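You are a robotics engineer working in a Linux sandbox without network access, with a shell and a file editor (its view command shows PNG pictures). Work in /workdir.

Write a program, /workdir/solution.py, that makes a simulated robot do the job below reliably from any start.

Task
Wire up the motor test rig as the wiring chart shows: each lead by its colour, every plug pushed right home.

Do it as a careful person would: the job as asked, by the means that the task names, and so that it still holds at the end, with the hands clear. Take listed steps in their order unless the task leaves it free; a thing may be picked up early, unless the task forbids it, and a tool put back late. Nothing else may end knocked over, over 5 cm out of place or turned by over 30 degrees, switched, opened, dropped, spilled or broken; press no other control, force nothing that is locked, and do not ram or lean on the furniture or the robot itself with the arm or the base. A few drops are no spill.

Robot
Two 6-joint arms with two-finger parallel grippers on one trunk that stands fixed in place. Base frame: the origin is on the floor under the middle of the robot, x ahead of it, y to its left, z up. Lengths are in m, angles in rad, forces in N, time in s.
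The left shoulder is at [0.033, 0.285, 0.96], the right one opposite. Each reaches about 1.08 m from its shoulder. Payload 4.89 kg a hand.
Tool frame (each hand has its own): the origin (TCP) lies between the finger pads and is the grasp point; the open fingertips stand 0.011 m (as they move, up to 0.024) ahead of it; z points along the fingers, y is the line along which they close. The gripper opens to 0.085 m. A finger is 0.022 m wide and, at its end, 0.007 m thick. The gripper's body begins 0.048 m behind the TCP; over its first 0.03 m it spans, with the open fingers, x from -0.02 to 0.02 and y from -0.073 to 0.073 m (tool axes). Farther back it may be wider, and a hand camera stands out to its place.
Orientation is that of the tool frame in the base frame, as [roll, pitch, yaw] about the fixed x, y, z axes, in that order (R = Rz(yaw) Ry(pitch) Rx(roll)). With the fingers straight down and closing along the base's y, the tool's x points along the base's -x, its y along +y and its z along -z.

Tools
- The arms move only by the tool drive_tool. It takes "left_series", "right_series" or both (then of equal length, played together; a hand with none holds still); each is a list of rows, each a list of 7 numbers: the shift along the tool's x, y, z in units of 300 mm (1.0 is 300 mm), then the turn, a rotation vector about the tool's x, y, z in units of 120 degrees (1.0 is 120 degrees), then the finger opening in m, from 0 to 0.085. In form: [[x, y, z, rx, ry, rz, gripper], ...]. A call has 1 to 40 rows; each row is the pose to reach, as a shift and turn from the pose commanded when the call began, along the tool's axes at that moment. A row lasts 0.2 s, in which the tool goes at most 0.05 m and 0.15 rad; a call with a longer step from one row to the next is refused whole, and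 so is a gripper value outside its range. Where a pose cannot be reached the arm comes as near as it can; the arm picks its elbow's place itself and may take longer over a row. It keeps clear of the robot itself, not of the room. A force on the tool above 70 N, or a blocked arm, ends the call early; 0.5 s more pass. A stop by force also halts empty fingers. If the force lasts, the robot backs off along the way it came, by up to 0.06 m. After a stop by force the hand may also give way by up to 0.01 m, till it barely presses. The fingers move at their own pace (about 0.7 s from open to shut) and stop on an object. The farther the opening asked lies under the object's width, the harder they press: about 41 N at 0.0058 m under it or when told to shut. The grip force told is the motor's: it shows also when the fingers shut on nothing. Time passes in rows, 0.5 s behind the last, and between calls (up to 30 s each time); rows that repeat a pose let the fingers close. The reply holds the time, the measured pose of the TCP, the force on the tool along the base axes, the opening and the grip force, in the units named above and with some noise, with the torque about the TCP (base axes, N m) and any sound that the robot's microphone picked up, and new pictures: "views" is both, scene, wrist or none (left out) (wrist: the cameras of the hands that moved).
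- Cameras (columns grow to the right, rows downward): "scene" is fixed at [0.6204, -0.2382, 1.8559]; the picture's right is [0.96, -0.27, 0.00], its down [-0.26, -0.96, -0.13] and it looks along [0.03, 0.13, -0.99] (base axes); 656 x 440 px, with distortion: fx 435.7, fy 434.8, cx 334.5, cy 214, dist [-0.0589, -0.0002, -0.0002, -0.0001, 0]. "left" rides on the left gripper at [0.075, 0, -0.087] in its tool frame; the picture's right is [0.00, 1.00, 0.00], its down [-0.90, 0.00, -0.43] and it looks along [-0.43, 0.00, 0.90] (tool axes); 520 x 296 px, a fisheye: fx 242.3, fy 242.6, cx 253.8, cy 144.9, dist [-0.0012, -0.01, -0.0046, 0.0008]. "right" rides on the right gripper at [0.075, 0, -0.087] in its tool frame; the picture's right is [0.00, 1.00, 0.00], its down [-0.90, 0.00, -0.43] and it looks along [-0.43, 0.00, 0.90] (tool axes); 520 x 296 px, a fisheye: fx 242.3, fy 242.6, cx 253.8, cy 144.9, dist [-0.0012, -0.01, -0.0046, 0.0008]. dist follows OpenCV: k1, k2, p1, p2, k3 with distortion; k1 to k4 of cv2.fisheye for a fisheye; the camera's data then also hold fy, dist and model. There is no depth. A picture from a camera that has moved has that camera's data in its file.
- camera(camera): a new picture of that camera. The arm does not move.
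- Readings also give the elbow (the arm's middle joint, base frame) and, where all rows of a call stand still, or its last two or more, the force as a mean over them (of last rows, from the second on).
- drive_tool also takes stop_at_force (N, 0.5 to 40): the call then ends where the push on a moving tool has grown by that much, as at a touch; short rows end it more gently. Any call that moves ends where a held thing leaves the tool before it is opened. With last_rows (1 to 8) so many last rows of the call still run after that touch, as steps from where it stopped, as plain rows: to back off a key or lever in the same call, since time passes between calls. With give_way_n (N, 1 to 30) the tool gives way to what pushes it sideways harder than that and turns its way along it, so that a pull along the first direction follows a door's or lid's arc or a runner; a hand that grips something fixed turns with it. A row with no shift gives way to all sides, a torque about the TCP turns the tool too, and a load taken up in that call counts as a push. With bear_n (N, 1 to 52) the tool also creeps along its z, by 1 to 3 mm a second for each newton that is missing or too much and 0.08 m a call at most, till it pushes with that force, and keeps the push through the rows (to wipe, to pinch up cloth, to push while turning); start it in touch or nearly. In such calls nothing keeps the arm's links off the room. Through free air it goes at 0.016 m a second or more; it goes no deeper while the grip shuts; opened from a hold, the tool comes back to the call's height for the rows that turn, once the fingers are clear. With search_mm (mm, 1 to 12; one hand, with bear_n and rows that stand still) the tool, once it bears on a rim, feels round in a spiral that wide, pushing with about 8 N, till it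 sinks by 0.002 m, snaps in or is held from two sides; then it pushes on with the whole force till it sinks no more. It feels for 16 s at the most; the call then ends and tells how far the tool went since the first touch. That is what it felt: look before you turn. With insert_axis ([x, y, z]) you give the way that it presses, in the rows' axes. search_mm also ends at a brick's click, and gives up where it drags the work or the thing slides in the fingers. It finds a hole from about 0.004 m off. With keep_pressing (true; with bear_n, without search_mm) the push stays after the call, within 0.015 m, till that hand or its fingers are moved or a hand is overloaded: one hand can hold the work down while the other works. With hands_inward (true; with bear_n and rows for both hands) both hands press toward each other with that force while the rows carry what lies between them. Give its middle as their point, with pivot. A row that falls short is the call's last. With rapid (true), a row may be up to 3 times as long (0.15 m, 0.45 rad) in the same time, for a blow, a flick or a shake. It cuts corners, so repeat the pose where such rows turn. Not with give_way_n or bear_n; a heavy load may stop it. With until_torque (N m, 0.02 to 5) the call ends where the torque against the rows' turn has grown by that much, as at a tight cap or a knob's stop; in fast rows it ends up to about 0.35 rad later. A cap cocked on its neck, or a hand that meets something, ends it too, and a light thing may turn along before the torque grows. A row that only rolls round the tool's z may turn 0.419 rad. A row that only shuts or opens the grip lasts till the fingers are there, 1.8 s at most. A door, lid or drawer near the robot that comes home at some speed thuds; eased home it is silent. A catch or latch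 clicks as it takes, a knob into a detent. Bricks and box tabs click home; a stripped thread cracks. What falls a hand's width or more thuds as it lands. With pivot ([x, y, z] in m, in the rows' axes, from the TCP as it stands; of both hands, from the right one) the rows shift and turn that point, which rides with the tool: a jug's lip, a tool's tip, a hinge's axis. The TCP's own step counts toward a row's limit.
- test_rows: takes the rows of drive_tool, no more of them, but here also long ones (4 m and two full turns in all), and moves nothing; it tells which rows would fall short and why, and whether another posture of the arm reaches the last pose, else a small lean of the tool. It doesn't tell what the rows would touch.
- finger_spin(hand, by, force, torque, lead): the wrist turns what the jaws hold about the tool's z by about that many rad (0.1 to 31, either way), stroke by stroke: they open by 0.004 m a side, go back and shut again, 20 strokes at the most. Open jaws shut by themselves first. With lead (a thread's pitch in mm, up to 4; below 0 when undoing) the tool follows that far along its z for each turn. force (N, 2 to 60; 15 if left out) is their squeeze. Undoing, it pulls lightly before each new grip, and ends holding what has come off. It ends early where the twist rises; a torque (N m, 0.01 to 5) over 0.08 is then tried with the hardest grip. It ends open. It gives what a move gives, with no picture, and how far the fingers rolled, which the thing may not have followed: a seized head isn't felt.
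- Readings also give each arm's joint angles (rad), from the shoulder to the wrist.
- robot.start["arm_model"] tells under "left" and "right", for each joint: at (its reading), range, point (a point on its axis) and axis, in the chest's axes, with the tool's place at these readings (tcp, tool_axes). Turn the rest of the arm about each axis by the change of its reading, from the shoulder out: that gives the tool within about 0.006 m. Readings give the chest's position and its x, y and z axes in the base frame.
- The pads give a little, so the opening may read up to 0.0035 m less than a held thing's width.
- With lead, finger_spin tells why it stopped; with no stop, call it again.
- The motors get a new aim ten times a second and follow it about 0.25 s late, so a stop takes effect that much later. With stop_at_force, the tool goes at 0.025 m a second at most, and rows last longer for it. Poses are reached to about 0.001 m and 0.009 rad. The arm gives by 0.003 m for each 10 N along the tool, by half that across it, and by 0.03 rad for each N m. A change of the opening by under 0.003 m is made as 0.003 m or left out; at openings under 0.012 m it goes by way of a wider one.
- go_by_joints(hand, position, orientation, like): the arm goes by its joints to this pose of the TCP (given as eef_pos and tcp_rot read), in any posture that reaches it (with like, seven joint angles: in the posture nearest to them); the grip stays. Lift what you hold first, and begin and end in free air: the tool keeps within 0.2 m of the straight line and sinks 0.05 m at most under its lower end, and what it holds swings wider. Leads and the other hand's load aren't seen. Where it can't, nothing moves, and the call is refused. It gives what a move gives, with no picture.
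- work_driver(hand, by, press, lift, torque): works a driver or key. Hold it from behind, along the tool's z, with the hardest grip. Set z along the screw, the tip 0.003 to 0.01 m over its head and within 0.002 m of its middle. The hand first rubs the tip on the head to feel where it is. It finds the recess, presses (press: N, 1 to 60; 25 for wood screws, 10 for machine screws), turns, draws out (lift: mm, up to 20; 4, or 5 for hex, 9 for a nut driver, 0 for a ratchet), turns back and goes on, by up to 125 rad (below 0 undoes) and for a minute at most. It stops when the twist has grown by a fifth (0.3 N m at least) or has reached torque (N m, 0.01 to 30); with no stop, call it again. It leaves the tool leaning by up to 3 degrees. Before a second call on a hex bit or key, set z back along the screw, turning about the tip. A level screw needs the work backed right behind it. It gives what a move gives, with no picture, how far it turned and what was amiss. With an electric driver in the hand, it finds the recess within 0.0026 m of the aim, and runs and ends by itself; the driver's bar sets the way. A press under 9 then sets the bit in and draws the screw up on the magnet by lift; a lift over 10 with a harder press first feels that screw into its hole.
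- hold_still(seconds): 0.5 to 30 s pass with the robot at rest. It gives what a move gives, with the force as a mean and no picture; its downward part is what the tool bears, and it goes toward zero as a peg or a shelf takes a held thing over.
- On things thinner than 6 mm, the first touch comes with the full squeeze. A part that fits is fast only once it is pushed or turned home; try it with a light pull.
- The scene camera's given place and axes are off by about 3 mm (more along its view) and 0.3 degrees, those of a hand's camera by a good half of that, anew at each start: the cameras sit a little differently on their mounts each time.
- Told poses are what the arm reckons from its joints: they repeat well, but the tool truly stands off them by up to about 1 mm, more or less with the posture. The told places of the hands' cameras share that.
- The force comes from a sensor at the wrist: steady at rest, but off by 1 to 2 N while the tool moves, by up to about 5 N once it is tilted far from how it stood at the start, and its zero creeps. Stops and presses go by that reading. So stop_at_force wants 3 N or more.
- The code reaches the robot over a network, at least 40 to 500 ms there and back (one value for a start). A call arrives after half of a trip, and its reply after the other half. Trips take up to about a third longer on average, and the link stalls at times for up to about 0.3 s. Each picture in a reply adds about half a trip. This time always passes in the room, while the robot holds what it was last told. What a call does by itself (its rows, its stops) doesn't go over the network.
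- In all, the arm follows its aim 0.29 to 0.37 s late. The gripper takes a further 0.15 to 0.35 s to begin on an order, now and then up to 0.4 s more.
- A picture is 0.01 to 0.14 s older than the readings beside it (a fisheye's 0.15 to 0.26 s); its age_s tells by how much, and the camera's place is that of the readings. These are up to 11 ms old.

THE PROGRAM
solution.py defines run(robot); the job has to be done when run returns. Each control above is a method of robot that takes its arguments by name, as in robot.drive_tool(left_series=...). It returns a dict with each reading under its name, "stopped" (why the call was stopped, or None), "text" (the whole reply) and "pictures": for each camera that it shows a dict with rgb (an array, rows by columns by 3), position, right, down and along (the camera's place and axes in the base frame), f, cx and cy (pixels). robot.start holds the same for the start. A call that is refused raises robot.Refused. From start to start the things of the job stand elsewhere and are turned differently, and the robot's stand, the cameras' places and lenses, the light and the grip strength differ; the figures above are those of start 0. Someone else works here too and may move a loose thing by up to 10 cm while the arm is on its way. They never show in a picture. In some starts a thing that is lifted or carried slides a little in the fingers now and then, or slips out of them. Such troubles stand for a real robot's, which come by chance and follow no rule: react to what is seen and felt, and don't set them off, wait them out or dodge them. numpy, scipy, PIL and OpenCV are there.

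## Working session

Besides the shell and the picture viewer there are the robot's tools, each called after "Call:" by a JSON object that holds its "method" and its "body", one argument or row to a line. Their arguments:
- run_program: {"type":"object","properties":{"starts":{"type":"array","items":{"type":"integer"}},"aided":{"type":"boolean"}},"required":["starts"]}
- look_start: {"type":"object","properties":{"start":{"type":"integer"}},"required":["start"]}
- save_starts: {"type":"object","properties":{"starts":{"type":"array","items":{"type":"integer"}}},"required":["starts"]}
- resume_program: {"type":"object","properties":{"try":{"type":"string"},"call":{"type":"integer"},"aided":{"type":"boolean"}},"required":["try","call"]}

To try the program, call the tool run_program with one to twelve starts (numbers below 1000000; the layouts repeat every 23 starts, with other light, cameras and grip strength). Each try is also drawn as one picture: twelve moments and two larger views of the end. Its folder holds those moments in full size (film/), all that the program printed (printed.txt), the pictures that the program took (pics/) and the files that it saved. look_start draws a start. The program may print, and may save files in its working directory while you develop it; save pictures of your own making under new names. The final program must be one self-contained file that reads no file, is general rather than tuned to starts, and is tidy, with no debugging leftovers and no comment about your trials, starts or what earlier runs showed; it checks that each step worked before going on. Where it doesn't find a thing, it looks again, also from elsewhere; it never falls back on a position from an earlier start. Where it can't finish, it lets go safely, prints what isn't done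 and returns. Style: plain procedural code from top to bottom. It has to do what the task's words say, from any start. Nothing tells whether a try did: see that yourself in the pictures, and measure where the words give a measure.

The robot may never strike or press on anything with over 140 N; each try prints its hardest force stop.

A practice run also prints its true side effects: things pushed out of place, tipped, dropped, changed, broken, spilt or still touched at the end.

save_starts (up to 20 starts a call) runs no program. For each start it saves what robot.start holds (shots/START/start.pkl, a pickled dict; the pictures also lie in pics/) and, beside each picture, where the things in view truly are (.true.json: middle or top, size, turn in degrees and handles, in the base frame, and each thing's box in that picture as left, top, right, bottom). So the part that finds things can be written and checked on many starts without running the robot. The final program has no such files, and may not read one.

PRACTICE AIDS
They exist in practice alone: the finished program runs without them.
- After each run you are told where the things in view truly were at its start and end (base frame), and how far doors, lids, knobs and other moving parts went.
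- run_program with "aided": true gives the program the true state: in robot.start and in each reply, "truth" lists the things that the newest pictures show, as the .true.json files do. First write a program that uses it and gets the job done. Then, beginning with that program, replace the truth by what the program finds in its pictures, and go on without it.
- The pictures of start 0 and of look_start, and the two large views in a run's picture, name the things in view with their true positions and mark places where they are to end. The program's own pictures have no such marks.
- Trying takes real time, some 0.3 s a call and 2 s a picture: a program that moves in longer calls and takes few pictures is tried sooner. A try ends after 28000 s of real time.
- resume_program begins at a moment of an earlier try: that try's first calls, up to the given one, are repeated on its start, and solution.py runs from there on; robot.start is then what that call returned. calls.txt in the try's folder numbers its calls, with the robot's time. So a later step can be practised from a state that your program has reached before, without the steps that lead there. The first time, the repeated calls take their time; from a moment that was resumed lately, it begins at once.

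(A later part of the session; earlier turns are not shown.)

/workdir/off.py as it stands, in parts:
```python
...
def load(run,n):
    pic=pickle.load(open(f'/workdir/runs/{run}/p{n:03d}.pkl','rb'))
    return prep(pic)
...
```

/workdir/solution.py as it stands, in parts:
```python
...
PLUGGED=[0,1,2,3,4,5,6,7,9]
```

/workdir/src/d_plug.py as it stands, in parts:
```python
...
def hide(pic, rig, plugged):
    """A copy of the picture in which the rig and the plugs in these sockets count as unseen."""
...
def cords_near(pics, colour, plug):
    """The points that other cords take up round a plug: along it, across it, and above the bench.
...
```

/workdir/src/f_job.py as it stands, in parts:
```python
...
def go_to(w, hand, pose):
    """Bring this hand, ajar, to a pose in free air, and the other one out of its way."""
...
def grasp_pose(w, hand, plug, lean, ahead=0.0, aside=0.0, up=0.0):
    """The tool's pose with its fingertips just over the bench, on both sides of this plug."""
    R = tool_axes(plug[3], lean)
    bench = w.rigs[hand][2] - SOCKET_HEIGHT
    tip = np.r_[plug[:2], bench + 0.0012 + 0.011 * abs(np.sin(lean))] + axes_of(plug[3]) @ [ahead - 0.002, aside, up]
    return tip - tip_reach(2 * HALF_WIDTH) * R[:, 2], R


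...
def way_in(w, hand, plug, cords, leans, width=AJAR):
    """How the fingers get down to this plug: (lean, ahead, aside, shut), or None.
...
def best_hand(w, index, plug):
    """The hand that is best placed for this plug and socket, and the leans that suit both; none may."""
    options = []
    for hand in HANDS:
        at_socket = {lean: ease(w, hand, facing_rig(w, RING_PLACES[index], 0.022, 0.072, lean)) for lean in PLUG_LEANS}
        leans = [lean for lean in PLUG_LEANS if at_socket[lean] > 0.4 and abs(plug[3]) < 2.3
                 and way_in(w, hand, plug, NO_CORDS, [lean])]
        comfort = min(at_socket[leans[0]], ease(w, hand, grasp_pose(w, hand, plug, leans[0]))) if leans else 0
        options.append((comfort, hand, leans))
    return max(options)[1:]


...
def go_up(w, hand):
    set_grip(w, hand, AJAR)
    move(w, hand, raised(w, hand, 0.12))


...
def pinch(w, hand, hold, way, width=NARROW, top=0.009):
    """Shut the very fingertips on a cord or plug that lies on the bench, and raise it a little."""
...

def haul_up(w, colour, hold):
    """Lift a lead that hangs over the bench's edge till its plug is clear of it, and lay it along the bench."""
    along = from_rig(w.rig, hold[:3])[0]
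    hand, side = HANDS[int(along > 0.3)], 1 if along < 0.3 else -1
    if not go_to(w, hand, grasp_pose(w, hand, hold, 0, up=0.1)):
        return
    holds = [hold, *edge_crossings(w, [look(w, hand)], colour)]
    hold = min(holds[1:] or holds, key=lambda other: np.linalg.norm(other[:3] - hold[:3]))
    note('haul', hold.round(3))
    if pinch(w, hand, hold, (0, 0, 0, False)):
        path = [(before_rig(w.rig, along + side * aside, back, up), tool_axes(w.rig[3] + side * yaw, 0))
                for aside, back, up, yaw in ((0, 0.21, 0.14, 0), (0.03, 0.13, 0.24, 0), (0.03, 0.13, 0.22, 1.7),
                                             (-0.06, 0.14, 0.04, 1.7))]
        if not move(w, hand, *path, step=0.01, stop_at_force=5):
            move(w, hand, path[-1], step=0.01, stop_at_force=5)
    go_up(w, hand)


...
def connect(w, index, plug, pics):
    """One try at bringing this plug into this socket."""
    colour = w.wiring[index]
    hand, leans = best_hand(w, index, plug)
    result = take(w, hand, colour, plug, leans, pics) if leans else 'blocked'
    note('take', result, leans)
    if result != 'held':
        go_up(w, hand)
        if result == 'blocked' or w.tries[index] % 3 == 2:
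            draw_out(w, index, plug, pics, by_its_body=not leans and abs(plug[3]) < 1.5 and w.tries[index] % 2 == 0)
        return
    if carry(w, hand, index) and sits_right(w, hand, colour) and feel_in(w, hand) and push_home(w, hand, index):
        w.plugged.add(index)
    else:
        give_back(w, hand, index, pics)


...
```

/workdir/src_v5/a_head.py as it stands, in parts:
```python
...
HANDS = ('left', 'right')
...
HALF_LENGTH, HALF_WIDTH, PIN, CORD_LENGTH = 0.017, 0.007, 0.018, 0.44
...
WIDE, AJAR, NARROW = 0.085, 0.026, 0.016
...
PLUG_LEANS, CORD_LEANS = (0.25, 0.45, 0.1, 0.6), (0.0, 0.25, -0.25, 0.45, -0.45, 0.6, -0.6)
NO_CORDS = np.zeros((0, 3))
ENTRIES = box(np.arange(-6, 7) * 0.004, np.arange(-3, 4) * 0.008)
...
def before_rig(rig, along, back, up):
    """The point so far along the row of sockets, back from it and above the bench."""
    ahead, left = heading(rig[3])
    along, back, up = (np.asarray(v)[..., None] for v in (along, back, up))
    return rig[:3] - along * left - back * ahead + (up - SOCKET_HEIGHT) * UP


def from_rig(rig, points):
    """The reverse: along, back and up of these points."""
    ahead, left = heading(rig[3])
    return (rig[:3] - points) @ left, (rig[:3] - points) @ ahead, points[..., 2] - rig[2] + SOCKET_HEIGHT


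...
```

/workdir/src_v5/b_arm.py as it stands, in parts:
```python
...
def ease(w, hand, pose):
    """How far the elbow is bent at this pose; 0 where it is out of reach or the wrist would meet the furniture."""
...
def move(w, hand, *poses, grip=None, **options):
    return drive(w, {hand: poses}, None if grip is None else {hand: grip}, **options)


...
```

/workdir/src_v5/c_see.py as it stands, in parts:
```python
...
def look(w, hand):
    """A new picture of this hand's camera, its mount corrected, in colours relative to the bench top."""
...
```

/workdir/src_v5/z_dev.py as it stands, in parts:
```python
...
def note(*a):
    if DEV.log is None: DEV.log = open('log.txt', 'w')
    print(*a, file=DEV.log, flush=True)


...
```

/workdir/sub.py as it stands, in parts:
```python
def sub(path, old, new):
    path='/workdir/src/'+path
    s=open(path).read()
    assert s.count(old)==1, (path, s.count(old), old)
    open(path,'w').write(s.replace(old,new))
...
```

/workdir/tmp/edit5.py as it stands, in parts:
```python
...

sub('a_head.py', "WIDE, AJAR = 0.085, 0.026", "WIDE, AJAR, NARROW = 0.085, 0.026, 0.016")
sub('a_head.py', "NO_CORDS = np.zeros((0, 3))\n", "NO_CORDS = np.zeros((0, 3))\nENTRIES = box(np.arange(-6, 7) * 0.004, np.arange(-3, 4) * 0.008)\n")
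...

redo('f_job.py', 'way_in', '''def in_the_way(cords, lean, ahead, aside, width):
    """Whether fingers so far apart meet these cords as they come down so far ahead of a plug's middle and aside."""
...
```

View /workdir/tmp/pv.png

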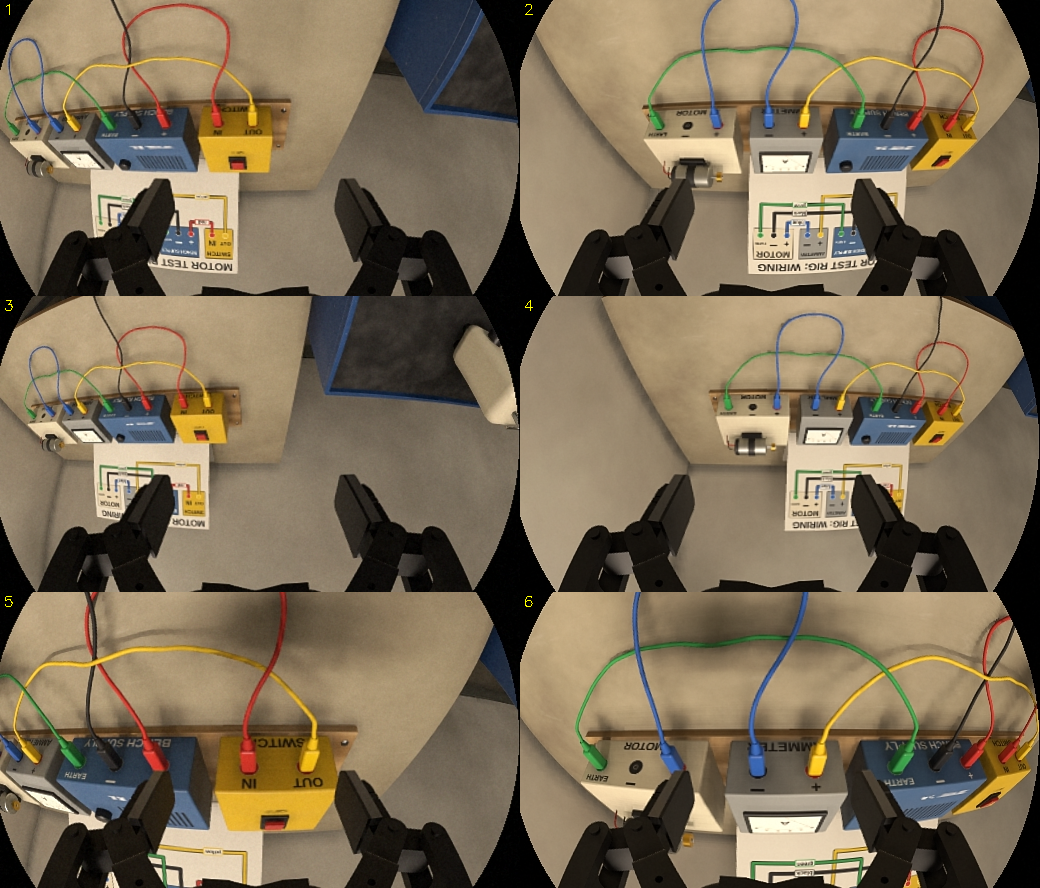

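```bash
cd /workdir && cat > tmp/exp.py <<'E'


def locate_rig(w):
    array = np.array
    w.rigs, w.mount = PRESET
    w.rig = np.mean(list(w.rigs.values()), axis=0)
    return True


def read_chart(w):
    w.wiring = tuple('yellow red red black green yellow blue blue black green'.split())
    return True


def wire_up(w, _wire_up=wire_up):
    w.plugged = set(PLUGGED)
    global check_plugs, ROUNDS
    check_plugs = lambda w: None
    ROUNDS = NROUNDS
    _wire_up(w)
E
cat > mkexp.sh <<'E'
#!/bin/bash
# mkexp.sh RUN PLUGGED ROUNDS
cd /workdir
( cat src/[a-z]_*.py tmp/exp.py; echo "PLUGGED=$2"; echo "NROUNDS=$3"; echo "array=np.array"; grep "^rig" runs/$1/log.txt | sed 's/^rig /PRESET = /; s/} {/}, {/' ) > solution.py; python3 -m py_compile solution.py
E
chmod +x mkexp.sh; ./mkexp.sh 015_start156 "[0,1,2,3,4,5,6,7,9]" 9
```

```text
(no output)
```

Call:
{"method": "resume_program", "body": {
  "try": "015_start156",
  "call": 266,
  "aided": true
}}

```text
start 156: the program ran to its end; ended at 751 s after 85 calls; force stops 0; side effects: none; picture: runs/017_start156/film.png
truly, at the start (base frame, m): red lead middle [0.689, 0.3, 0.743]; red plug middle [0.82, 0.311, 0.747], turned -101.0 degrees; red plug middle [0.806, 0.241, 0.747], turned -101.0 degrees; yellow lead middle [0.675, 0.024, 0.743]; yellow plug middle [0.805, 0.047, 0.747], turned -96.0 degrees; yellow plug middle [0.798, -0.025, 0.747], turned -96.0 degrees; black lead middle [0.672, -0.142, 0.743]; black plug middle [0.801, -0.117, 0.747], turned -95.0 degrees; black plug middle [0.795, -0.189, 0.747], turned -95.0 degrees; green lead middle [0.656, -0.343, 0.743]; green plug middle [0.761, -0.263, 0.747], turned -69.0 degrees; green plug middle [0.787, -0.33, 0.747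], turned -69.0 degrees; blue lead middle [0.713, -0.582, 0.742]; blue plug middle [0.805, -0.483, 0.747], turned -51.0 degrees; blue plug middle [0.85, -0.539, 0.747], turned -51.0 degrees
truly, at the end (base frame, m): red lead middle [0.732, 0.097, 0.762]; red plug middle [0.854, 0.142, 0.792], turned -90.0 degrees; red plug middle [0.854, 0.051, 0.792], turned -90.0 degrees; yellow lead middle [0.766, 0.02, 0.771]; yellow plug middle [0.854, 0.198, 0.792], turned -90.0 degrees; yellow plug middle [0.854, -0.152, 0.792], turned -90.0 degrees; black lead middle [0.755, -0.062, 0.753]; black plug middle [0.854, -0.005, 0.792], turned -90.0 degrees; black plug middle [0.673, -0.081, 0.747], turned 83.0 degrees; green lead middle [0.763, -0.235, 0.761]; green plug middle [0.854, -0.061, 0.792], turned -90.0 degrees; green plug middle [0.854, -0.401, 0.792], turned -90.0 degrees; blue lead middle [0.724, -0.236, 0.764]; blue plug middle [0.854, -0.208, 0.792], turned -90.0 degrees; blue plug middle [0.854, -0.293, 0.792], turned -90.0 degrees; wiring chart middle [1.15, -0.053, 0.873], turned -94.0 degrees
Not done: socket 9 from the left lacks its black plug.
```

```bash
cd /workdir && cat runs/017_start156/log.txt | grep -v "^      c.* l \[.* r \[" | cut -c1-230 | head -70; python3 - <<'E'
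import pickle,glob
for f in sorted(glob.glob('/workdir/runs/017_start156/p*.pkl')):
    p=pickle.load(open(f,'rb'))
    print(f[-7:-4],p['call'],p['hand'][0],[(t['centre'],t.get('yaw'),t.get('tilt')) for t in p['truth'] if t['name']=='black plug' and t['centre'][0]<0.85], end=' | ')
E
```

```text
rig {'left': array([0.85980778, 0.19742219, 0.79218651, 0.00299721]), 'right': array([0.86109848, 0.19782106, 0.79318338, 0.00036719])} {'left': array([ 0.00020402, -0.00014036,  0.00104809]), 'right': array([ 0.00045783,  0.00075
ROUND 0 missing {8} tries {}
ROUND 1 missing {8} tries {}
ROUND 2 missing {8} tries {}
      c10 t562.5 r [ 0.836 -0.348  0.876] e[-0.1 -0.2 -0.3] r[-2.  7.  4.] F[ 0. -1.  1.] w0.0264 l [0.531 0.316 1.071] e[ 0.4 -0.7  0.1] r[ 2.  2. -1.] F[0. 0. 0.] w0.0852 
  p007 inspect 8 None -1 r black [ 0.844 -0.347  0.793  0.     0.   ] ov 0.00 err [  -0.7 -342.2    1.2    0.     0. ]
      c12 t564.3 r [ 0.811 -0.317  0.876] e[-0.4  0.7  0.1] r[-2.  7.  4.] F[-0. -1.  1.] w0.0264 l [0.531 0.317 1.071] e[0.4 0.  0.2] r[ 2.  2. -1.] F[ 1. -1.  0.] w0.0852 
  p008 inspect 8 None -1 r black [ 0.844 -0.347  0.793  0.     0.   ] ov 0.00 err [  -0.7 -342.2    1.2    0.     0. ]
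      c14 t566.2 r [ 0.861 -0.378  0.875] e[-0.5 -0.1 -0.8] r[-2.  7.  4.] F[ 1. -1.  1.] w0.0264 l [0.531 0.317 1.071] e[ 0.6 -0.4  0.2] r[ 2.  2. -1.] F[ 1. -1.  0.] w0.0852 
      c15 t567.6 r [ 0.862 -0.377  0.876] e[0.3 0.4 0.2] r[ 2. -1.  4.] F[ 0. -1.  1.] w0.0264 
  p009 inspect 8 None -1 r black [ 0.844 -0.347  0.793  0.     0.   ] ov 0.00 err [  -0.7 -342.2    1.2    0.     0. ]
ends [[0.878, -0.451, 0.748, -1.063, 0.0], [0.859, -0.3, 0.748, 1.572, 0.0], [0.859, -0.388, 0.748, -1.569, 0.0]] crossings [[0.615, 0.016, 0.748, 0.234, 0.0]]
haul [0.615 0.017 0.748 0.209 0.   ]
      c22 t576.0 l [0.613 0.017 0.785] e[ 0.1 -0.1 -0. ] r[ 1. -2. -2.] F[1. 0. 1.] w0.0164 
      c23 t578.5 l [0.613 0.017 0.765] e[ 0.2  0.  -0.1] r[ 1. -2. -2.] F[ 1. -0.  0.] w0.0164 
short 0.0
      c24 t580.6 l [0.613 0.017 0.764] e[ 0.2 -0.1  2.8] r[ 1.  0. -2.] F[ 2. -0.  0.] w0.0164 stopped in row 7 (left hand): the force on the tool changed by as much as was asked; the c
      c25 t582.8 l [0.613 0.017 0.764] e[0.  0.1 0.1] r[0. 0. 0.] F[ 1. -0.  0.] w0.0016 
cord 0.0016
      c26 t583.9 l [0.613 0.017 0.77 ] e[ 0.1  0.2 -0.3] r[ 1. -2. -2.] F[ 1. -0.  1.] w0.0016 
      c28 t609.0 l [0.72  0.076 0.781] e[-0.3  0.5  0.4] r[-4.  1. -2.] F[ 0. -1. -0.] w0.0016 
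      c29 t610.7 l [0.72  0.076 0.781] e[-0.5  0.4 -0.2] r[-4.  1. -2.] F[ 1. -0. -1.] w0.0256 
      c30 t612.5 l [0.72  0.076 0.86 ] e[-0.6  0.6 -0.5] r[-4.  1. -2.] F[0. 0. 0.] w0.0256 
ROUND 3 missing set() tries {8: 1}
socket 8 black [ 0.656 -0.015  0.748 -3.098  0.   ]
take blocked []
      c34 t619.5 r [ 0.731 -0.302  1.01 ] e[-0.6  0.6 -0.4] r[ 4. -2. -0.] F[ 0. -0. -0.] w0.0264 
      c35 t620.9 r [ 0.731 -0.302  1.01 ] e[-0.6  0.6 -0.4] r[ 4. -2. -0.] F[ 0. -0. -0.] w0.0264 
ROUND 4 missing set() tries {8: 2}
socket 8 black [ 0.655 -0.014  0.748 -3.036  0.   ]
take blocked []
      c39 t638.8 r [ 0.661 -0.402  0.98 ] e[-0.4  0.4 -1.3] r[ 6. -1.  4.] F[ 0. -0.  0.] w0.0256 
      c40 t640.1 r [ 0.661 -0.402  0.98 ] e[-0.4  0.3 -1.3] r[ 6. -1.  4.] F[ 0. -0.  0.] w0.0256 
tug right 0.0 [ 0.7   -0.013  0.748  0.043  0.   ] [ 0.729 -0.119  0.748  0.043  0.   ] after [ 0.683 -0.121  0.748 -3.036  0.   ] 0.022 51 [0. 0. 0. 0.]
      c41 t643.9 r [ 0.697 -0.012  0.868] e[-1.5  1.1  1.2] r[ 8. -3.  4.] F[1. 0. 0.] w0.0256 l [0.53  0.317 1.071] e[-0.4  0.  -0.1] r[-2.  2. -3.] F[ 1. -0.  1.] w0.0852 
      c42 t645.3 r [ 0.699 -0.013  0.867] e[1.1 0.  0.2] r[-4.  2. -5.] F[ 0. -0.  0.] w0.0256 
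      c43 t646.6 r [ 0.698 -0.014  0.867] e[-0.  -0.4  0.6] r[-4.  2.  4.] F[ 0. -0.  0.] w0.0256 
tug right 0.0 [ 0.7   -0.012  0.748  0.137  0.   ] [ 0.729 -0.118  0.748  0.137  0.   ] after [ 0.683 -0.121  0.748 -3.036  0.   ] 0.02 51 [ 0.   -0.02  0.    0.  ]
      c45 t648.7 r [ 0.698 -0.013  0.867] e[-0.5 -0.4  0.3] r[3. 3. 4.] F[ 0. -1.  0.] w0.0256 l [0.53  0.317 1.071] e[-0.3 -0.2 -0.1] r[-2.  2. -3.] F[1. 0. 1.] w0.0852 
      c46 t650.6 r [ 0.678 -0.015  0.787] e[-0.7  0.1  0.3] r[3. 3. 4.] F[ 0. -0.  0.] w0.0156 
      c47 t652.6 r [ 0.678 -0.014  0.778] e[-0.7  0.6 11.1] r[3. 5. 4.] F[ 0. -1.  2.] w0.0160 stopped in row 7 (right hand): the force on the tool changed by as much as was asked; the 
short 0.0111
      c48 t654.3 r [ 0.678 -0.014  0.778] e[0.  0.  0.1] r[0. 0. 0.] F[ 0. -1.  0.] w0.0260 
      c49 t656.1 r [ 0.678 -0.014  0.861] e[ 0.1 -0.2 -0.3] r[ 0. -3. -0.] F[ 0. -0. -0.] w0.0260 
ROUND 5 missing set() tries {8: 3}
socket 8 black [ 0.657 -0.015  0.748 -3.104  0.   ]
take blocked []
      c53 t662.2 r [ 0.78  -0.243  0.981] e[-1.1 -0.5  0.5] r[-6. -7.  0.] F[ 0.  0. -1.] w0.0264 
      c54 t663.5 r [ 0.78  -0.243  0.981] e[-1.1 -0.5  0.5] r[-6. -7.  0.] F[ 0.  0. -1.] w0.0264 
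ROUND 6 missing set() tries {8: 4}
socket 8 black [ 0.657 -0.015  0.748 -3.113  0.   ]
take blocked []
      c58 t677.8 r [ 0.73  -0.303  1.011] e[-1.7 -0.2  0.3] r[-4. -6.  2.] F[ 0. -0. -1.] w0.0260 
      c59 t679.1 r [ 0.73  -0.303  1.011] e[-1.7 -0.2  0.3] r[-4. -6.  2.] F[ 0. -0. -1.] w0.0260 
ROUND 7 missing set() tries {8: 5}
socket 8 black [ 0.655 -0.014  0.748 -3.037  0.   ]
take blocked []
      c63 t697.4 r [ 0.66  -0.403  0.981] e[-1.3 -0.3  0. ] r[-2. -6.  2.] F[ 0. -0.  0.] w0.0260 
      c64 t698.8 r [ 0.66  -0.403  0.981] e[-1.3 -0.3  0. ] r[-2. -6.  2.] F[ 0. -0.  0.] w0.0260 
tug right 0.0 [ 0.703 -0.036  0.748 -1.378  0.   ] [ 0.703 -0.116  0.748 -1.378  0.   ] after [ 0.68  -0.068  0.748 -3.037  0.   ] 0.012 51 [0. 0. 0. 0.]
      c65 t702.6 r [ 0.702 -0.034  0.866] e[-0.3  0.1 -0.4] r[-2. -6.  2.] F[ 0. -0.  0.] w0.0260 l [0.53  0.317 1.07 ] e[-0.5  0.  -0.4] r[-2. -0. -3.] F[ 1. -1.  0.] w0.0852 
tug left 0.0 [0.735 0.009 0.748 0.48  0.   ] [ 0.764 -0.098  0.748  0.48   0.   ] after [ 0.691 -0.082  0.748 -3.037  0.   ] -0.013 51 [ 0.    -0.008  0.     1.   ]
      c68 t708.0 l [0.733 0.008 0.865] e[-0.2  0.1 -0.1] r[-1. -1. -3.] F[0. 0. 1.] w0.0264 
      c69 t709.7 l [0.726 0.004 0.794] e[-0.6 -0.  -0. ] r[ 1.  0. -3.] F[-0. -0.  2.] w0.0000 
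      c70 t712.3 l [0.726 0.004 0.775] e[-0.7 -0.3  0.4] r[ 1.  0. -3.] F[0. 0. 1.] w0.0000 
      c71 t714.0 l [0.726 0.004 0.775] e[-0.6 -0.3  0.4] r[-1. -1. -3.] F[1. 0. 1.] w0.0160 
      c72 t716.0 l [0.726 0.004 0.766] e[ 0.2 -0.3  0.5] r[-1. -1. -3.] F[ 0. -1.  1.] w0.0160 
short 0.0
      c73 t718.3 l [0.733 0.008 0.766] e[-0.2  0.   0.2] r[ 1.  0. -3.] F[ 1. -0.  1.] w0.0160 
      c74 t720.3 l [0.733 0.008 0.764] e[-0.1  0.   2.9] r[ 1.  0. -3.] F[1. 0. 1.] w0.0160 stopped in row 7 (left hand): the force on the tool changed by as much as was asked; the c
001 2 l [([0.565, -0.007, 0.561], -178.0, 7)] | 002 3 r [([0.565, -0.007, 0.561], -178.0, 7)] | 003 5 l [([0.565, -0.007, 0.561], -178.0, 7)] | 004 6 r [([0.565, -0.007, 0.561], -178.0, 7)] | 005 8 l [([0.565, -0.007, 0.561], -178.0, 7)] | 006 9 r [([0.565, -0.007, 0.561], -178.0, 7)] | 007 11 r [([0.565, -0.007, 0.561], -178.0, 7)] | 008 13 r [([0.565, -0.007, 0.561], -178.0, 7)] | 009 16 r [([0.565, -0.007, 0.561], -178.0, 7)] | 010 18 l [([0.565, -0.007, 0.561], -178.0, 7)] | 011 19 r [([0.565, -0.007, 0.561], -178.0, 7)] | 012 21 l [([0.565, -0.007, 0.561], -178.0, 7)] | 013 32 l [([0.648, -0.016, 0.747], 96.0, 90)] | 014 33 r [([0.648, -0.016, 0.747], 96.0, 90)] | 015 37 l [([0.648, -0.016, 0.747], 96.0, 90)] | 016 38 r [([0.648, -0.016, 0.747], 96.0, 90)] | 017 44 r [([0.648, -0.016, 0.747], 96.0, 90)] | 018 51 l [([0.648, -0.016, 0.747], 95.0, 90)] | 019 52 r [([0.648, -0.016, 0.747], 95.0, 90)] | 020 56 l [([0.648, -0.016, 0.747], 95.0, 90)] | 021 57 r [([0.648, -0.016, 0.747], 95.0, 90)] | 022 61 l [([0.648, -0.016, 0.747], 95.0, 90)] | 023 62 r [([0.648, -0.016, 0.747], 95.0, 90)] | 024 66 r [([0.648, -0.016, 0.747], 95.0, 90)] | 025 81 l [([0.673, -0.081, 0.747], 83.0, 90)] | 026 82 r [([0.673, -0.081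, 0.747], 83.0, 90)] | 
```

View /workdir/runs/017_start156/film.png

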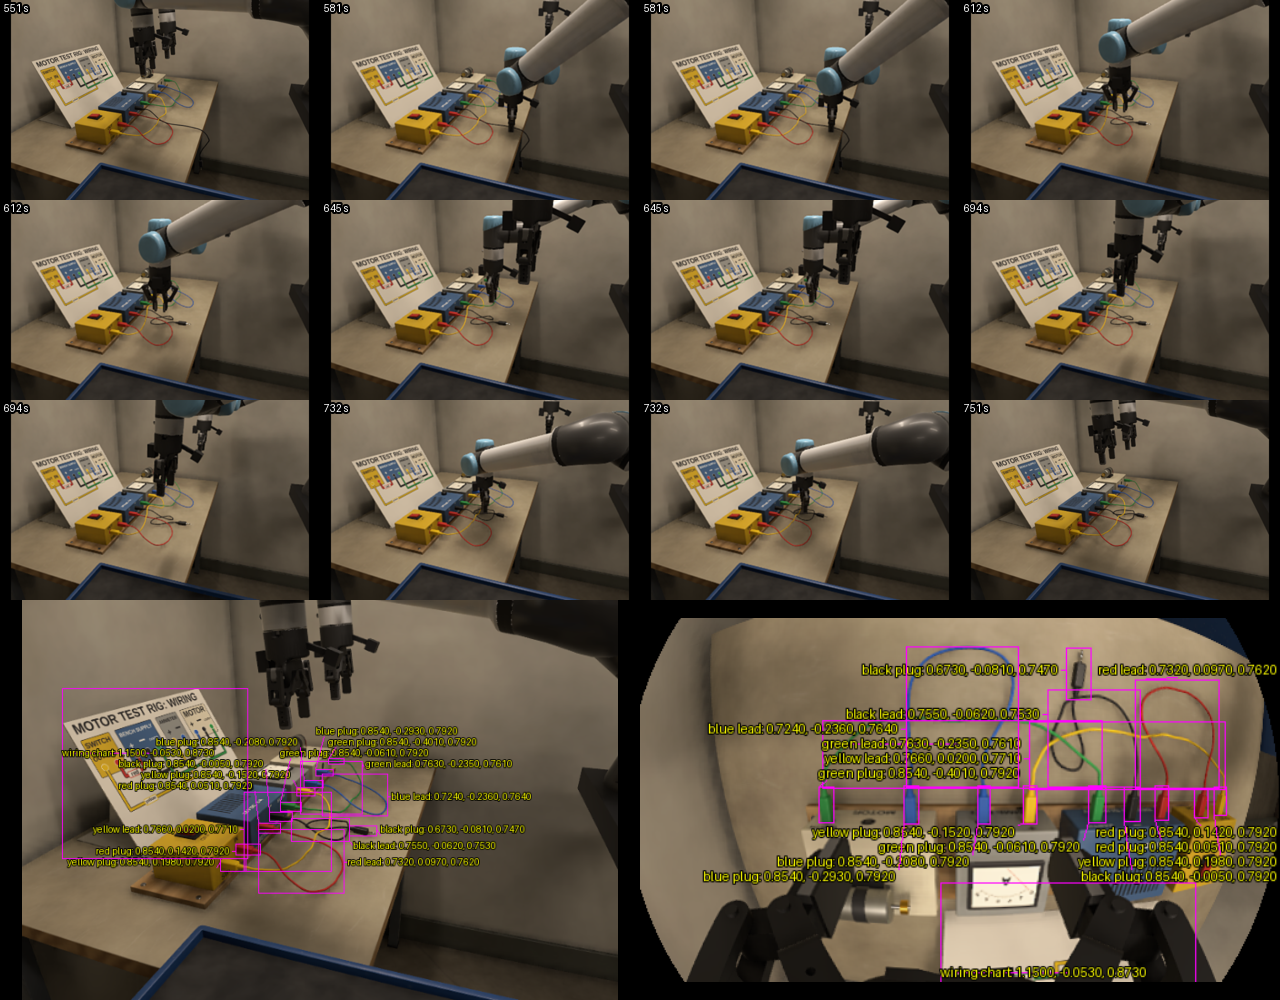

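```bash
cd /workdir && python3 - <<'E'
from sub import sub, redo
sub('f_job.py','def haul_up(','''def turn_round(w, index, plug, pics):
    """Take a plug that points away from the rig from its pin's side, and lay it down pointing along the rig."""
    colour = w.wiring[index]
    side = 1 if w.wiring.index(colour) < index else -1
    hold = plug - [0, 0, 0, np.pi * np.sign(plug[3]), 0]
    end = np.r_[before_rig(w.rig, from_rig(w.rig, plug[:3])[0] + 0.04 * side, 0.16, 0), w.rig[3] + 1.9 * side, 0]
    hand = max(HANDS, key=lambda hand: min(ease(w, hand, grasp_pose(w, hand, at, 0)) for at in (hold, end)))
    if not way_in(w, hand, hold, NO_CORDS, [0]) or not go_to(w, hand, grasp_pose(w, hand, hold, 0, up=0.1)):
        return
    cords = cords_near([hide(look(w, hand), w.rig, w.plugged), *pics], colour, plug) * [-1, -1, 1]
    way = way_in(w, hand, hold, cords, [0])
    note('turn', hand, way)
    if way and pinch(w, hand, hold, way, AJAR, 2 * HALF_WIDTH):
        path = [grasp_pose(w, hand, at, 0, up=up) for at, up in ((hold, 0.03), (end, 0.03), (end, 0.003))]
        move(w, hand, *path, step=0.01, stop_at_force=5)
    go_up(w, hand)


def haul_up(''')
sub('f_job.py','''    hand, leans = best_hand(w, index, plug)
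    result''','''    if abs(plug[3]) > MOST_YAW and w.tries[index] % 3 < 2:
        return turn_round(w, index, plug, pics)
    hand, leans = best_hand(w, index, plug)
    result''')
sub('f_job.py','abs(plug[3]) < 2.3','abs(plug[3]) <= MOST_YAW')
sub('a_head.py','NO_CORDS = ','MOST_YAW = 2.3\nNO_CORDS = ')
E
./mkexp.sh 015_start156 "[0,1,2,3,4,5,6,7,9]" 10
```

```text
(no output)
```

Call:
{"method": "resume_program", "body": {
  "try": "015_start156",
  "call": 266,
  "aided": true
}}

```text
start 156: the program ran to its end; ended at 698 s after 64 calls; force stops 0; side effects: none; picture: runs/018_start156/film.png
truly, at the start (base frame, m): red lead middle [0.689, 0.3, 0.743]; red plug middle [0.82, 0.311, 0.747], turned -101.0 degrees; red plug middle [0.806, 0.241, 0.747], turned -101.0 degrees; yellow lead middle [0.675, 0.024, 0.743]; yellow plug middle [0.805, 0.047, 0.747], turned -96.0 degrees; yellow plug middle [0.798, -0.025, 0.747], turned -96.0 degrees; black lead middle [0.672, -0.142, 0.743]; black plug middle [0.801, -0.117, 0.747], turned -95.0 degrees; black plug middle [0.795, -0.189, 0.747], turned -95.0 degrees; green lead middle [0.656, -0.343, 0.743]; green plug middle [0.761, -0.263, 0.747], turned -69.0 degrees; green plug middle [0.787, -0.33, 0.747], turned -69.0 degrees; blue lead middle [0.713, -0.582, 0.742]; blue plug middle [0.805, -0.483, 0.747], turned -51.0 degrees; blue plug middle [0.85, -0.539, 0.747], turned -51.0 degrees
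truly, at the end (base frame, m): red lead middle [0.731, 0.099, 0.763]; red plug middle [0.854, 0.142, 0.792], turned -90.0 degrees; red plug middle [0.854, 0.051, 0.792], turned -90.0 degrees; yellow lead middle [0.784, 0.018, 0.79]; yellow plug middle [0.854, 0.198, 0.792], turned -90.0 degrees; yellow plug middle [0.854, -0.152, 0.792], turned -90.0 degrees; black lead middle [0.777, -0.179, 0.791]; black plug middle [0.854, -0.005, 0.792], turned -90.0 degrees; black plug middle [0.854, -0.347, 0.792], turned -90.0 degrees; green lead middle [0.761, -0.232, 0.765]; green plug middle [0.854, -0.061, 0.792], turned -90.0 degrees; green plug middle [0.854, -0.401, 0.792], turned -90.0 degrees; blue lead middle [0.725, -0.236, 0.761]; blue plug middle [0.854, -0.208, 0.792], turned -90.0 degrees; blue plug middle [0.854, -0.293, 0.792], turned -90.0 degrees
All ten plugs are home.
```

```bash
cd /workdir && awk '/^ROUND 3 /,0' runs/018_start156/log.txt | grep -v "^      c.* l \[.* r \[" | cut -c1-200 | head -50
```

```text
ROUND 3 missing set() tries {8: 1}
socket 8 black [ 0.664 -0.018  0.748 -2.996  0.   ]
      c33 t618.9 r [ 0.66  -0.019  0.868] e[-1.4 -0.1  1.7] r[3. 3. 3.] F[ 0. -0. -0.] w0.0256 l [0.53  0.317 1.071] e[-0.6  0.  -0.2] r[ 2.  0. -0.] F[ 1. -0.  0.] w0.0848 
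      c34 t620.2 r [ 0.663 -0.019  0.866] e[ 0.9 -0.7 -0.2] r[3. 3. 3.] F[ 0. -0.  1.] w0.0256 
      c35 t621.5 r [ 0.661 -0.018  0.867] e[-0.9 -0.   0.2] r[-4. -1.  3.] F[ 1. -0.  0.] w0.0256 
turn right (0, np.float64(0.0), np.float64(0.0), False)
      c37 t623.5 r [ 0.661 -0.018  0.786] e[-0.6  0.2 -0.4] r[-4. -1. -6.] F[-0. -1.  0.] w0.0256 
      c38 t626.1 r [ 0.662 -0.018  0.766] e[-0.4  0.2 -0. ] r[-4. -1. -6.] F[ 0. -1.  0.] w0.0256 
short 0.0
      c39 t628.6 r [ 0.662 -0.018  0.764] e[-0.2  0.3  1.4] r[-4. -1. -6.] F[ 0. -1.  3.] w0.0256 
      c40 t630.4 r [ 0.661 -0.018  0.764] e[-0.5  1.   2. ] r[-0. -2. -4.] F[-1.  1.  5.] w0.0140 
cord 0.014
      c41 t631.7 r [ 0.662 -0.018  0.772] e[-0.4 -0.   0.1] r[-4. -1. -6.] F[ 0.  0. -0.] w0.0140 
      c42 t640.3 r [ 0.701 -0.06   0.77 ] e[-0.7  0.4  0.6] r[-6. -4. -6.] F[ 0. -0.  0.] w0.0140 
      c43 t642.3 r [ 0.701 -0.06   0.77 ] e[-0.7  0.4  0.6] r[-6. -4. -6.] F[ 0. -0.  0.] w0.0260 
      c44 t644.0 r [ 0.701 -0.06   0.861] e[-0.7  0.1  0.4] r[-6. -4. -6.] F[ 0. -0. -0.] w0.0256 
ROUND 4 missing set() tries {8: 2}
socket 8 black [ 0.696 -0.062  0.748 -1.939  0.   ]
      c48 t653.5 r [ 0.697 -0.054  0.869] e[-1.2  0.9  0.2] r[-7. -1.  1.] F[-0.  1.  0.] w0.0256 l [0.53  0.318 1.07 ] e[-0.6  0.4 -0.7] r[-2. -2. -0.] F[-0.  0.  0.] w0.0848 
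      c49 t654.9 r [ 0.699 -0.054  0.869] e[0.4 0.1 0.2] r[2. 1. 1.] F[-0.  1.  0.] w0.0256 
  p018 high r black [ 0.7   -0.06   0.749 -2.009  0.005] ov 0.66 err [-4.  -0.2  1.6 -3.1  0.3]
way [0.25, 0.0, 0.0, 0.0] 116
      c51 t657.1 r [ 0.704 -0.053  0.789] e[ 1.  -0.4  0.3] r[ 3. -3. -3.] F[-0.  1. -0.] w0.0256 
      c52 t659.6 r [ 0.704 -0.053  0.768] e[0.9 0.1 0.1] r[ 3. -3. -3.] F[-0.  1.  0.] w0.0256 
short 0.0
  p019 down r black [ 0.7   -0.059  0.748 -1.97   0.002] ov 0.59 err [-4.9 -0.2  1.4 -0.9  0.1]
off [0. 0. 0.] 0
      c54 t661.6 r [ 0.704 -0.053  0.769] e[1.  0.1 0.2] r[ 3. -3. -3.] F[-0.  1.  1.] w0.0140 
free 0 0.176
take held [0.25, 0.45, 0.1, 0.6]
      c55 t680.9 r [ 0.806 -0.348  0.813] e[-0.3 -0.7 -0.8] r[ 2. -0. -6.] F[ 1. -1.  1.] w0.0140 
      c56 t682.3 r [ 0.806 -0.348  0.814] e[ 0.5 -0.3  0.1] r[2. 0. 4.] F[ 0. -1.  1.] w0.0140 
  p020 front r black [ 0.817 -0.348  0.793 -0.011 -0.008] ov 0.83 err [-0.3  0.   1.  -0.6 -0.5] held-err [-2.2  0.6  1.3  0.2  0. ]
      c58 t686.1 r [ 0.821 -0.347  0.813] e[-1.2  0.1  0. ] r[3. 2. 4.] F[-3. -1.  2.] w0.0140 
push 0.007 10 True depth 5.3 [-2.7 -0.8  2.2] set()
      TEXT ['heard: snap'] 'snap'
      c59 t690.2 r [ 0.836 -0.347  0.814] e[-12.    0.2   0.1] r[-0. 33.  1.] F[-3. -2.  3.] w0.0140 stopped in row 18 (right hand): the force on the tool changed by as much as was asked; the
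push 0.0306 34 False depth 19.2 [-3.3 -1.7  3. ] {'snap'}
      c60 t691.8 r [ 0.836 -0.347  0.814] e[-2.9 -0.   0.1] r[1. 4. 0.] F[-12.  -1.   4.] w0.0140 
      c61 t694.0 r [ 0.836 -0.347  0.814] e[-3.  -0.   0.1] r[1. 2. 0.] F[-0. -1.  1.] w0.0256 
      c62 t695.7 r [ 0.839 -0.347  0.873] e[-0.2 -0.  -0.6] r[ 4. -5. -0.] F[ 0. -1.  1.] w0.0256 
  p021 gap -0.001313381213865341 r black [ 0.844 -0.347  0.793  0.     0.   ] ov 0.00 err [-0.7 -0.2  1.2  0.   0. ]
real time 406
```

View /workdir/runs/018_start156/film.png

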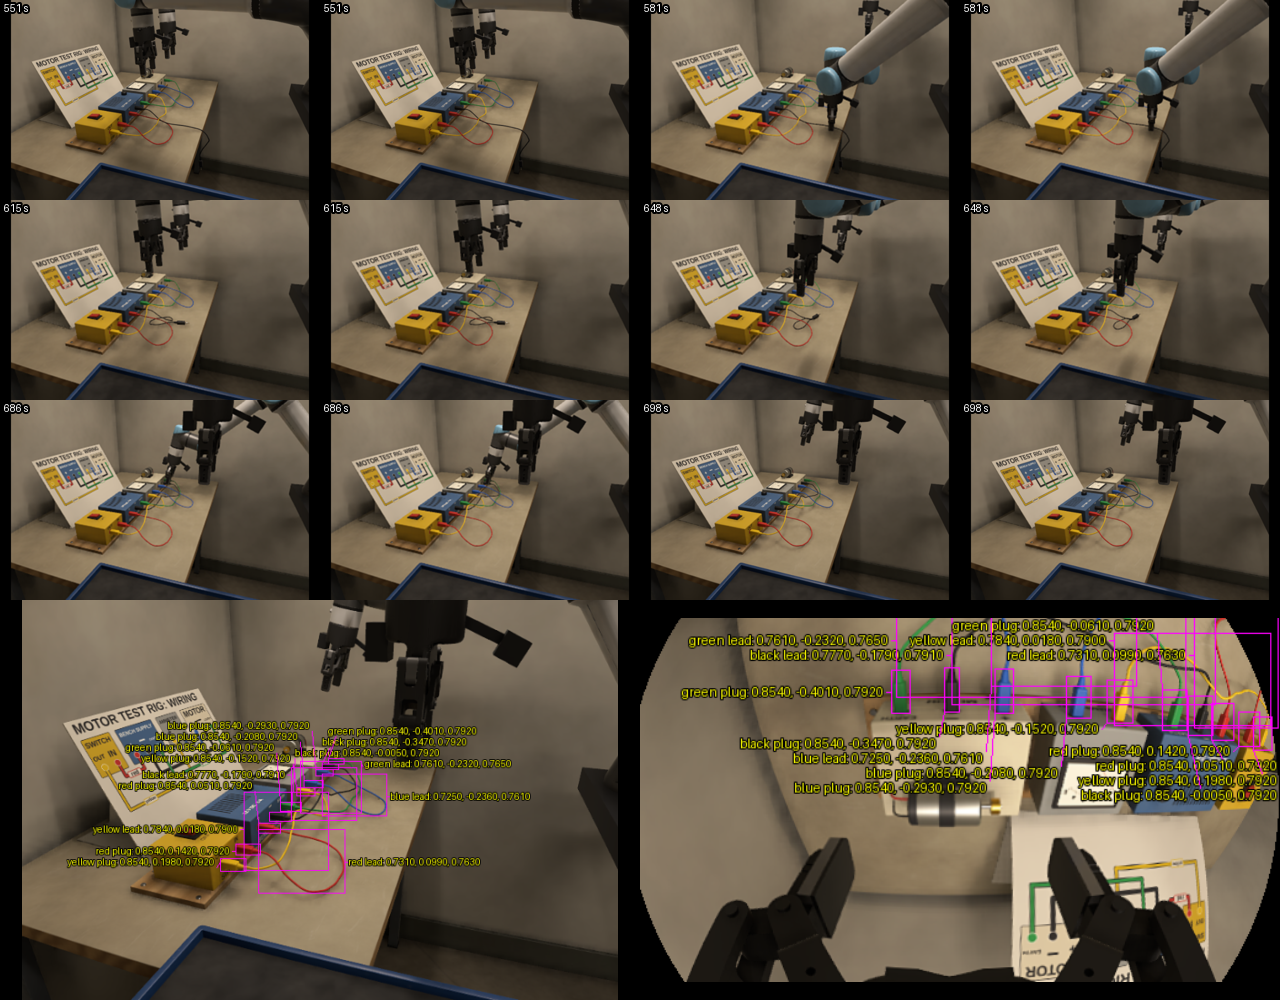

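```bash
cd /workdir && cat > t43.py <<'E'
import re,glob,sys,numpy as np
rows=[]
for pat in sys.argv[1:]:
  for d in sorted(glob.glob('runs/'+pat)):
    t=open(d+'/log.txt').read()
    for r in re.split(r'^(?=ROUND)',t,flags=re.M)[1:]:
        m=re.search(r'front (\w) (\w+) .*ov (\S+) err \[(.*?)\] held-err \[(.*?)\]',r)
        if not m: continue
        he=np.array(m[5].split(),float)
        sh=re.search(r'^short (\S+)',r,flags=re.M); fr=re.search(r'^free (\d+) (\S+)',r,flags=re.M)
        main=r.split('inspect')[0]
        ok=main.count('\npush ')==2 and 'snap' in main and 'searched' not in main
        dn=re.search(r' down .*ov (\S+) err \[(.*?)\]',r)
        rows.append((d[5:],m[2],he,float(sh[1]) if sh else None,fr and (int(fr[1]),float(fr[2])),ok,'searched' in main,float(m[3]),dn[1],dn[2].split()[-1]))
print(len(rows))
for r in rows:
    if abs(r[2][4])>2.5 or abs(r[2][3])>3 or not r[5] or r[4] and r[4][1]<0.022 or r[3]: print(*r)
E
python3 t43.py '011_*' '012_*' '015_*' | cut -c1-170
```

```text
359
011_start104 blue [-1.7  1.1  0.7 -0.4 -0.3] None (0, 0.006) True False 0.96 0.88 -0.
011_start105 red [-1.9 -0.6  0.9  0.4 -0.2] None (0, -0.01) True False 0.94 0.95 -0.1
011_start105 red [-3.  -0.1  1.4  0.3  0.1] None (0, 0.007) True False 0.92 0.89 -0.1
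011_start108 blue [-0.6 -0.5  0.3  0.   4.2] None (0, 0.127) True False 0.97 0.94 -0.
011_start109 black [-0.8  0.3 -0.  -0.  -0. ] None (0, 0.019) True False 0.55 0.79 -0.1
011_start109 yellow [-4.  -0.3  0.8 -0.6 -0. ] None (0, 0.119) False False 0.94 0.86 0.1
011_start109 black [  2.   -0.3   1.5   0.1 -17. ] None (0, 0.152) False False 0.71 0.61 -17.2
011_start114 black [ 0.4  0.2  0.3 -0.3 -1.9] None (0, 0.009) True False 0.82 0.71 -3.2
011_start114 yellow [-1.2  0.2  1.   0.1 -0.3] None (0, 0.082) False True 0.91 0.88 0.
011_start96 black [ 0.8 -0.2  0.4  0.3 -2. ] None (4, 0.015) True False 0.83 0.68 -2.2
011_start97 blue [-1.2  0.5 -0.   0.   2.9] None (0, 0.004) True False 0.95 0.92 -0.
012_start118 blue [-1.7 -0.1  0.9  0.   0. ] None (0, 0.08) False True 0.96 0.94 -0.1
012_start121 red [-1.3 -0.3  0.8  0.5 -0.2] None (0, 0.128) False True 0.94 0.89 -0.1
012_start123 yellow [-1.5 -0.5 -0.7 -0.1  4.1] None (0, 0.048) True False 0.97 0.90 -0.
012_start125 blue [-2.2 -0.1  0.2  0.2  3.1] None (0, 0.169) False False 0.97 0.90 -0.1
012_start128 red [-0.9  0.9  0.4  0.2  0.1] None (0, -0.009) True False 0.94 0.94 0.
012_start128 red [-1.   1.4 -0.   0.4 -0.1] None (0, -0.0) True False 0.94 0.89 -0.1
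012_start128 yellow [-1.3  0.7 -0.4  0.2  2.8] None (0, 0.123) True False 0.91 0.90 -0.1
012_start132 black [-1.3 -0.5  1.7 -0.1  0.1] None (0, 0.019) True False 0.65 0.77 -0.1
012_start133 blue [-0.9 -0.4  0.6  0.1  0.2] None (0, -0.008) True False 0.96 0.95 0.
012_start135 black [  0.5   0.7   1.9   0.  -10.2] None (20, 0.003) True False 0.66 0.71 -16.9
012_start136 red [ 0.1 -0.6 -0.3  0.   2.6] None (0, 0.062) True False 0.95 0.92 -0.1
015_start141 black [-0.3  0.2 -0.7 -0.2 -4.1] 0.0 (13, 0.023) True False 0.81 0.74 -4.2
015_start145 green [-0.2 -0.4  0.3  0.1  2.9] 0.0 (0, 0.096) True False 0.96 0.96 -0.
015_start151 red [-2.1 -0.5 -0.6 -0.2  2. ] 0.0 (0, -0.009) True False 0.95 0.94 -0.
015_start151 red [-1.9 -0.6 -0.   0.  -0.1] 0.0 (0, -0.0) True False 0.9 0.87 -0.1
015_start153 red [-1.5  0.5 -0.7 -0.2  4.2] 0.0 (0, 0.103) True False 0.96 0.95 -0.
015_start153 blue [-1.6  0.1  0.1  0.   2.9] 0.0 (0, 0.097) True False 0.98 0.94 -0.1
015_start155 black [-1.1 -0.2 -0.4  0.3  0.1] 0.0 (0, 0.018) True False 0.78 0.72 -0.2
015_start156 green [-1.   0.8  0.9 -0.1  7.3] 0.0 (0, 0.075) True False 0.96 0.95 -0.
015_start158 black [ -2.7   0.    0.3   0.6 -11.9] 0.0041 (36, 0.005) False True 0.68 0.80 -16.9
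015_start158 black [ -1.9   1.9   0.2 -13.2 -10. ] 0.0 (290, 0.086) False True 0.65 0.55 -10.
015_start158 black [  3.7 -12.3  -1.3  66.   -0.3] 0.0 (1, 0.137) True False 0.7 0.65 -0.
015_start159 green [-1.4  0.2 -1.  -0.1  4.9] 0.0 (0, 0.153) True False 0.96 0.93 -1.
```

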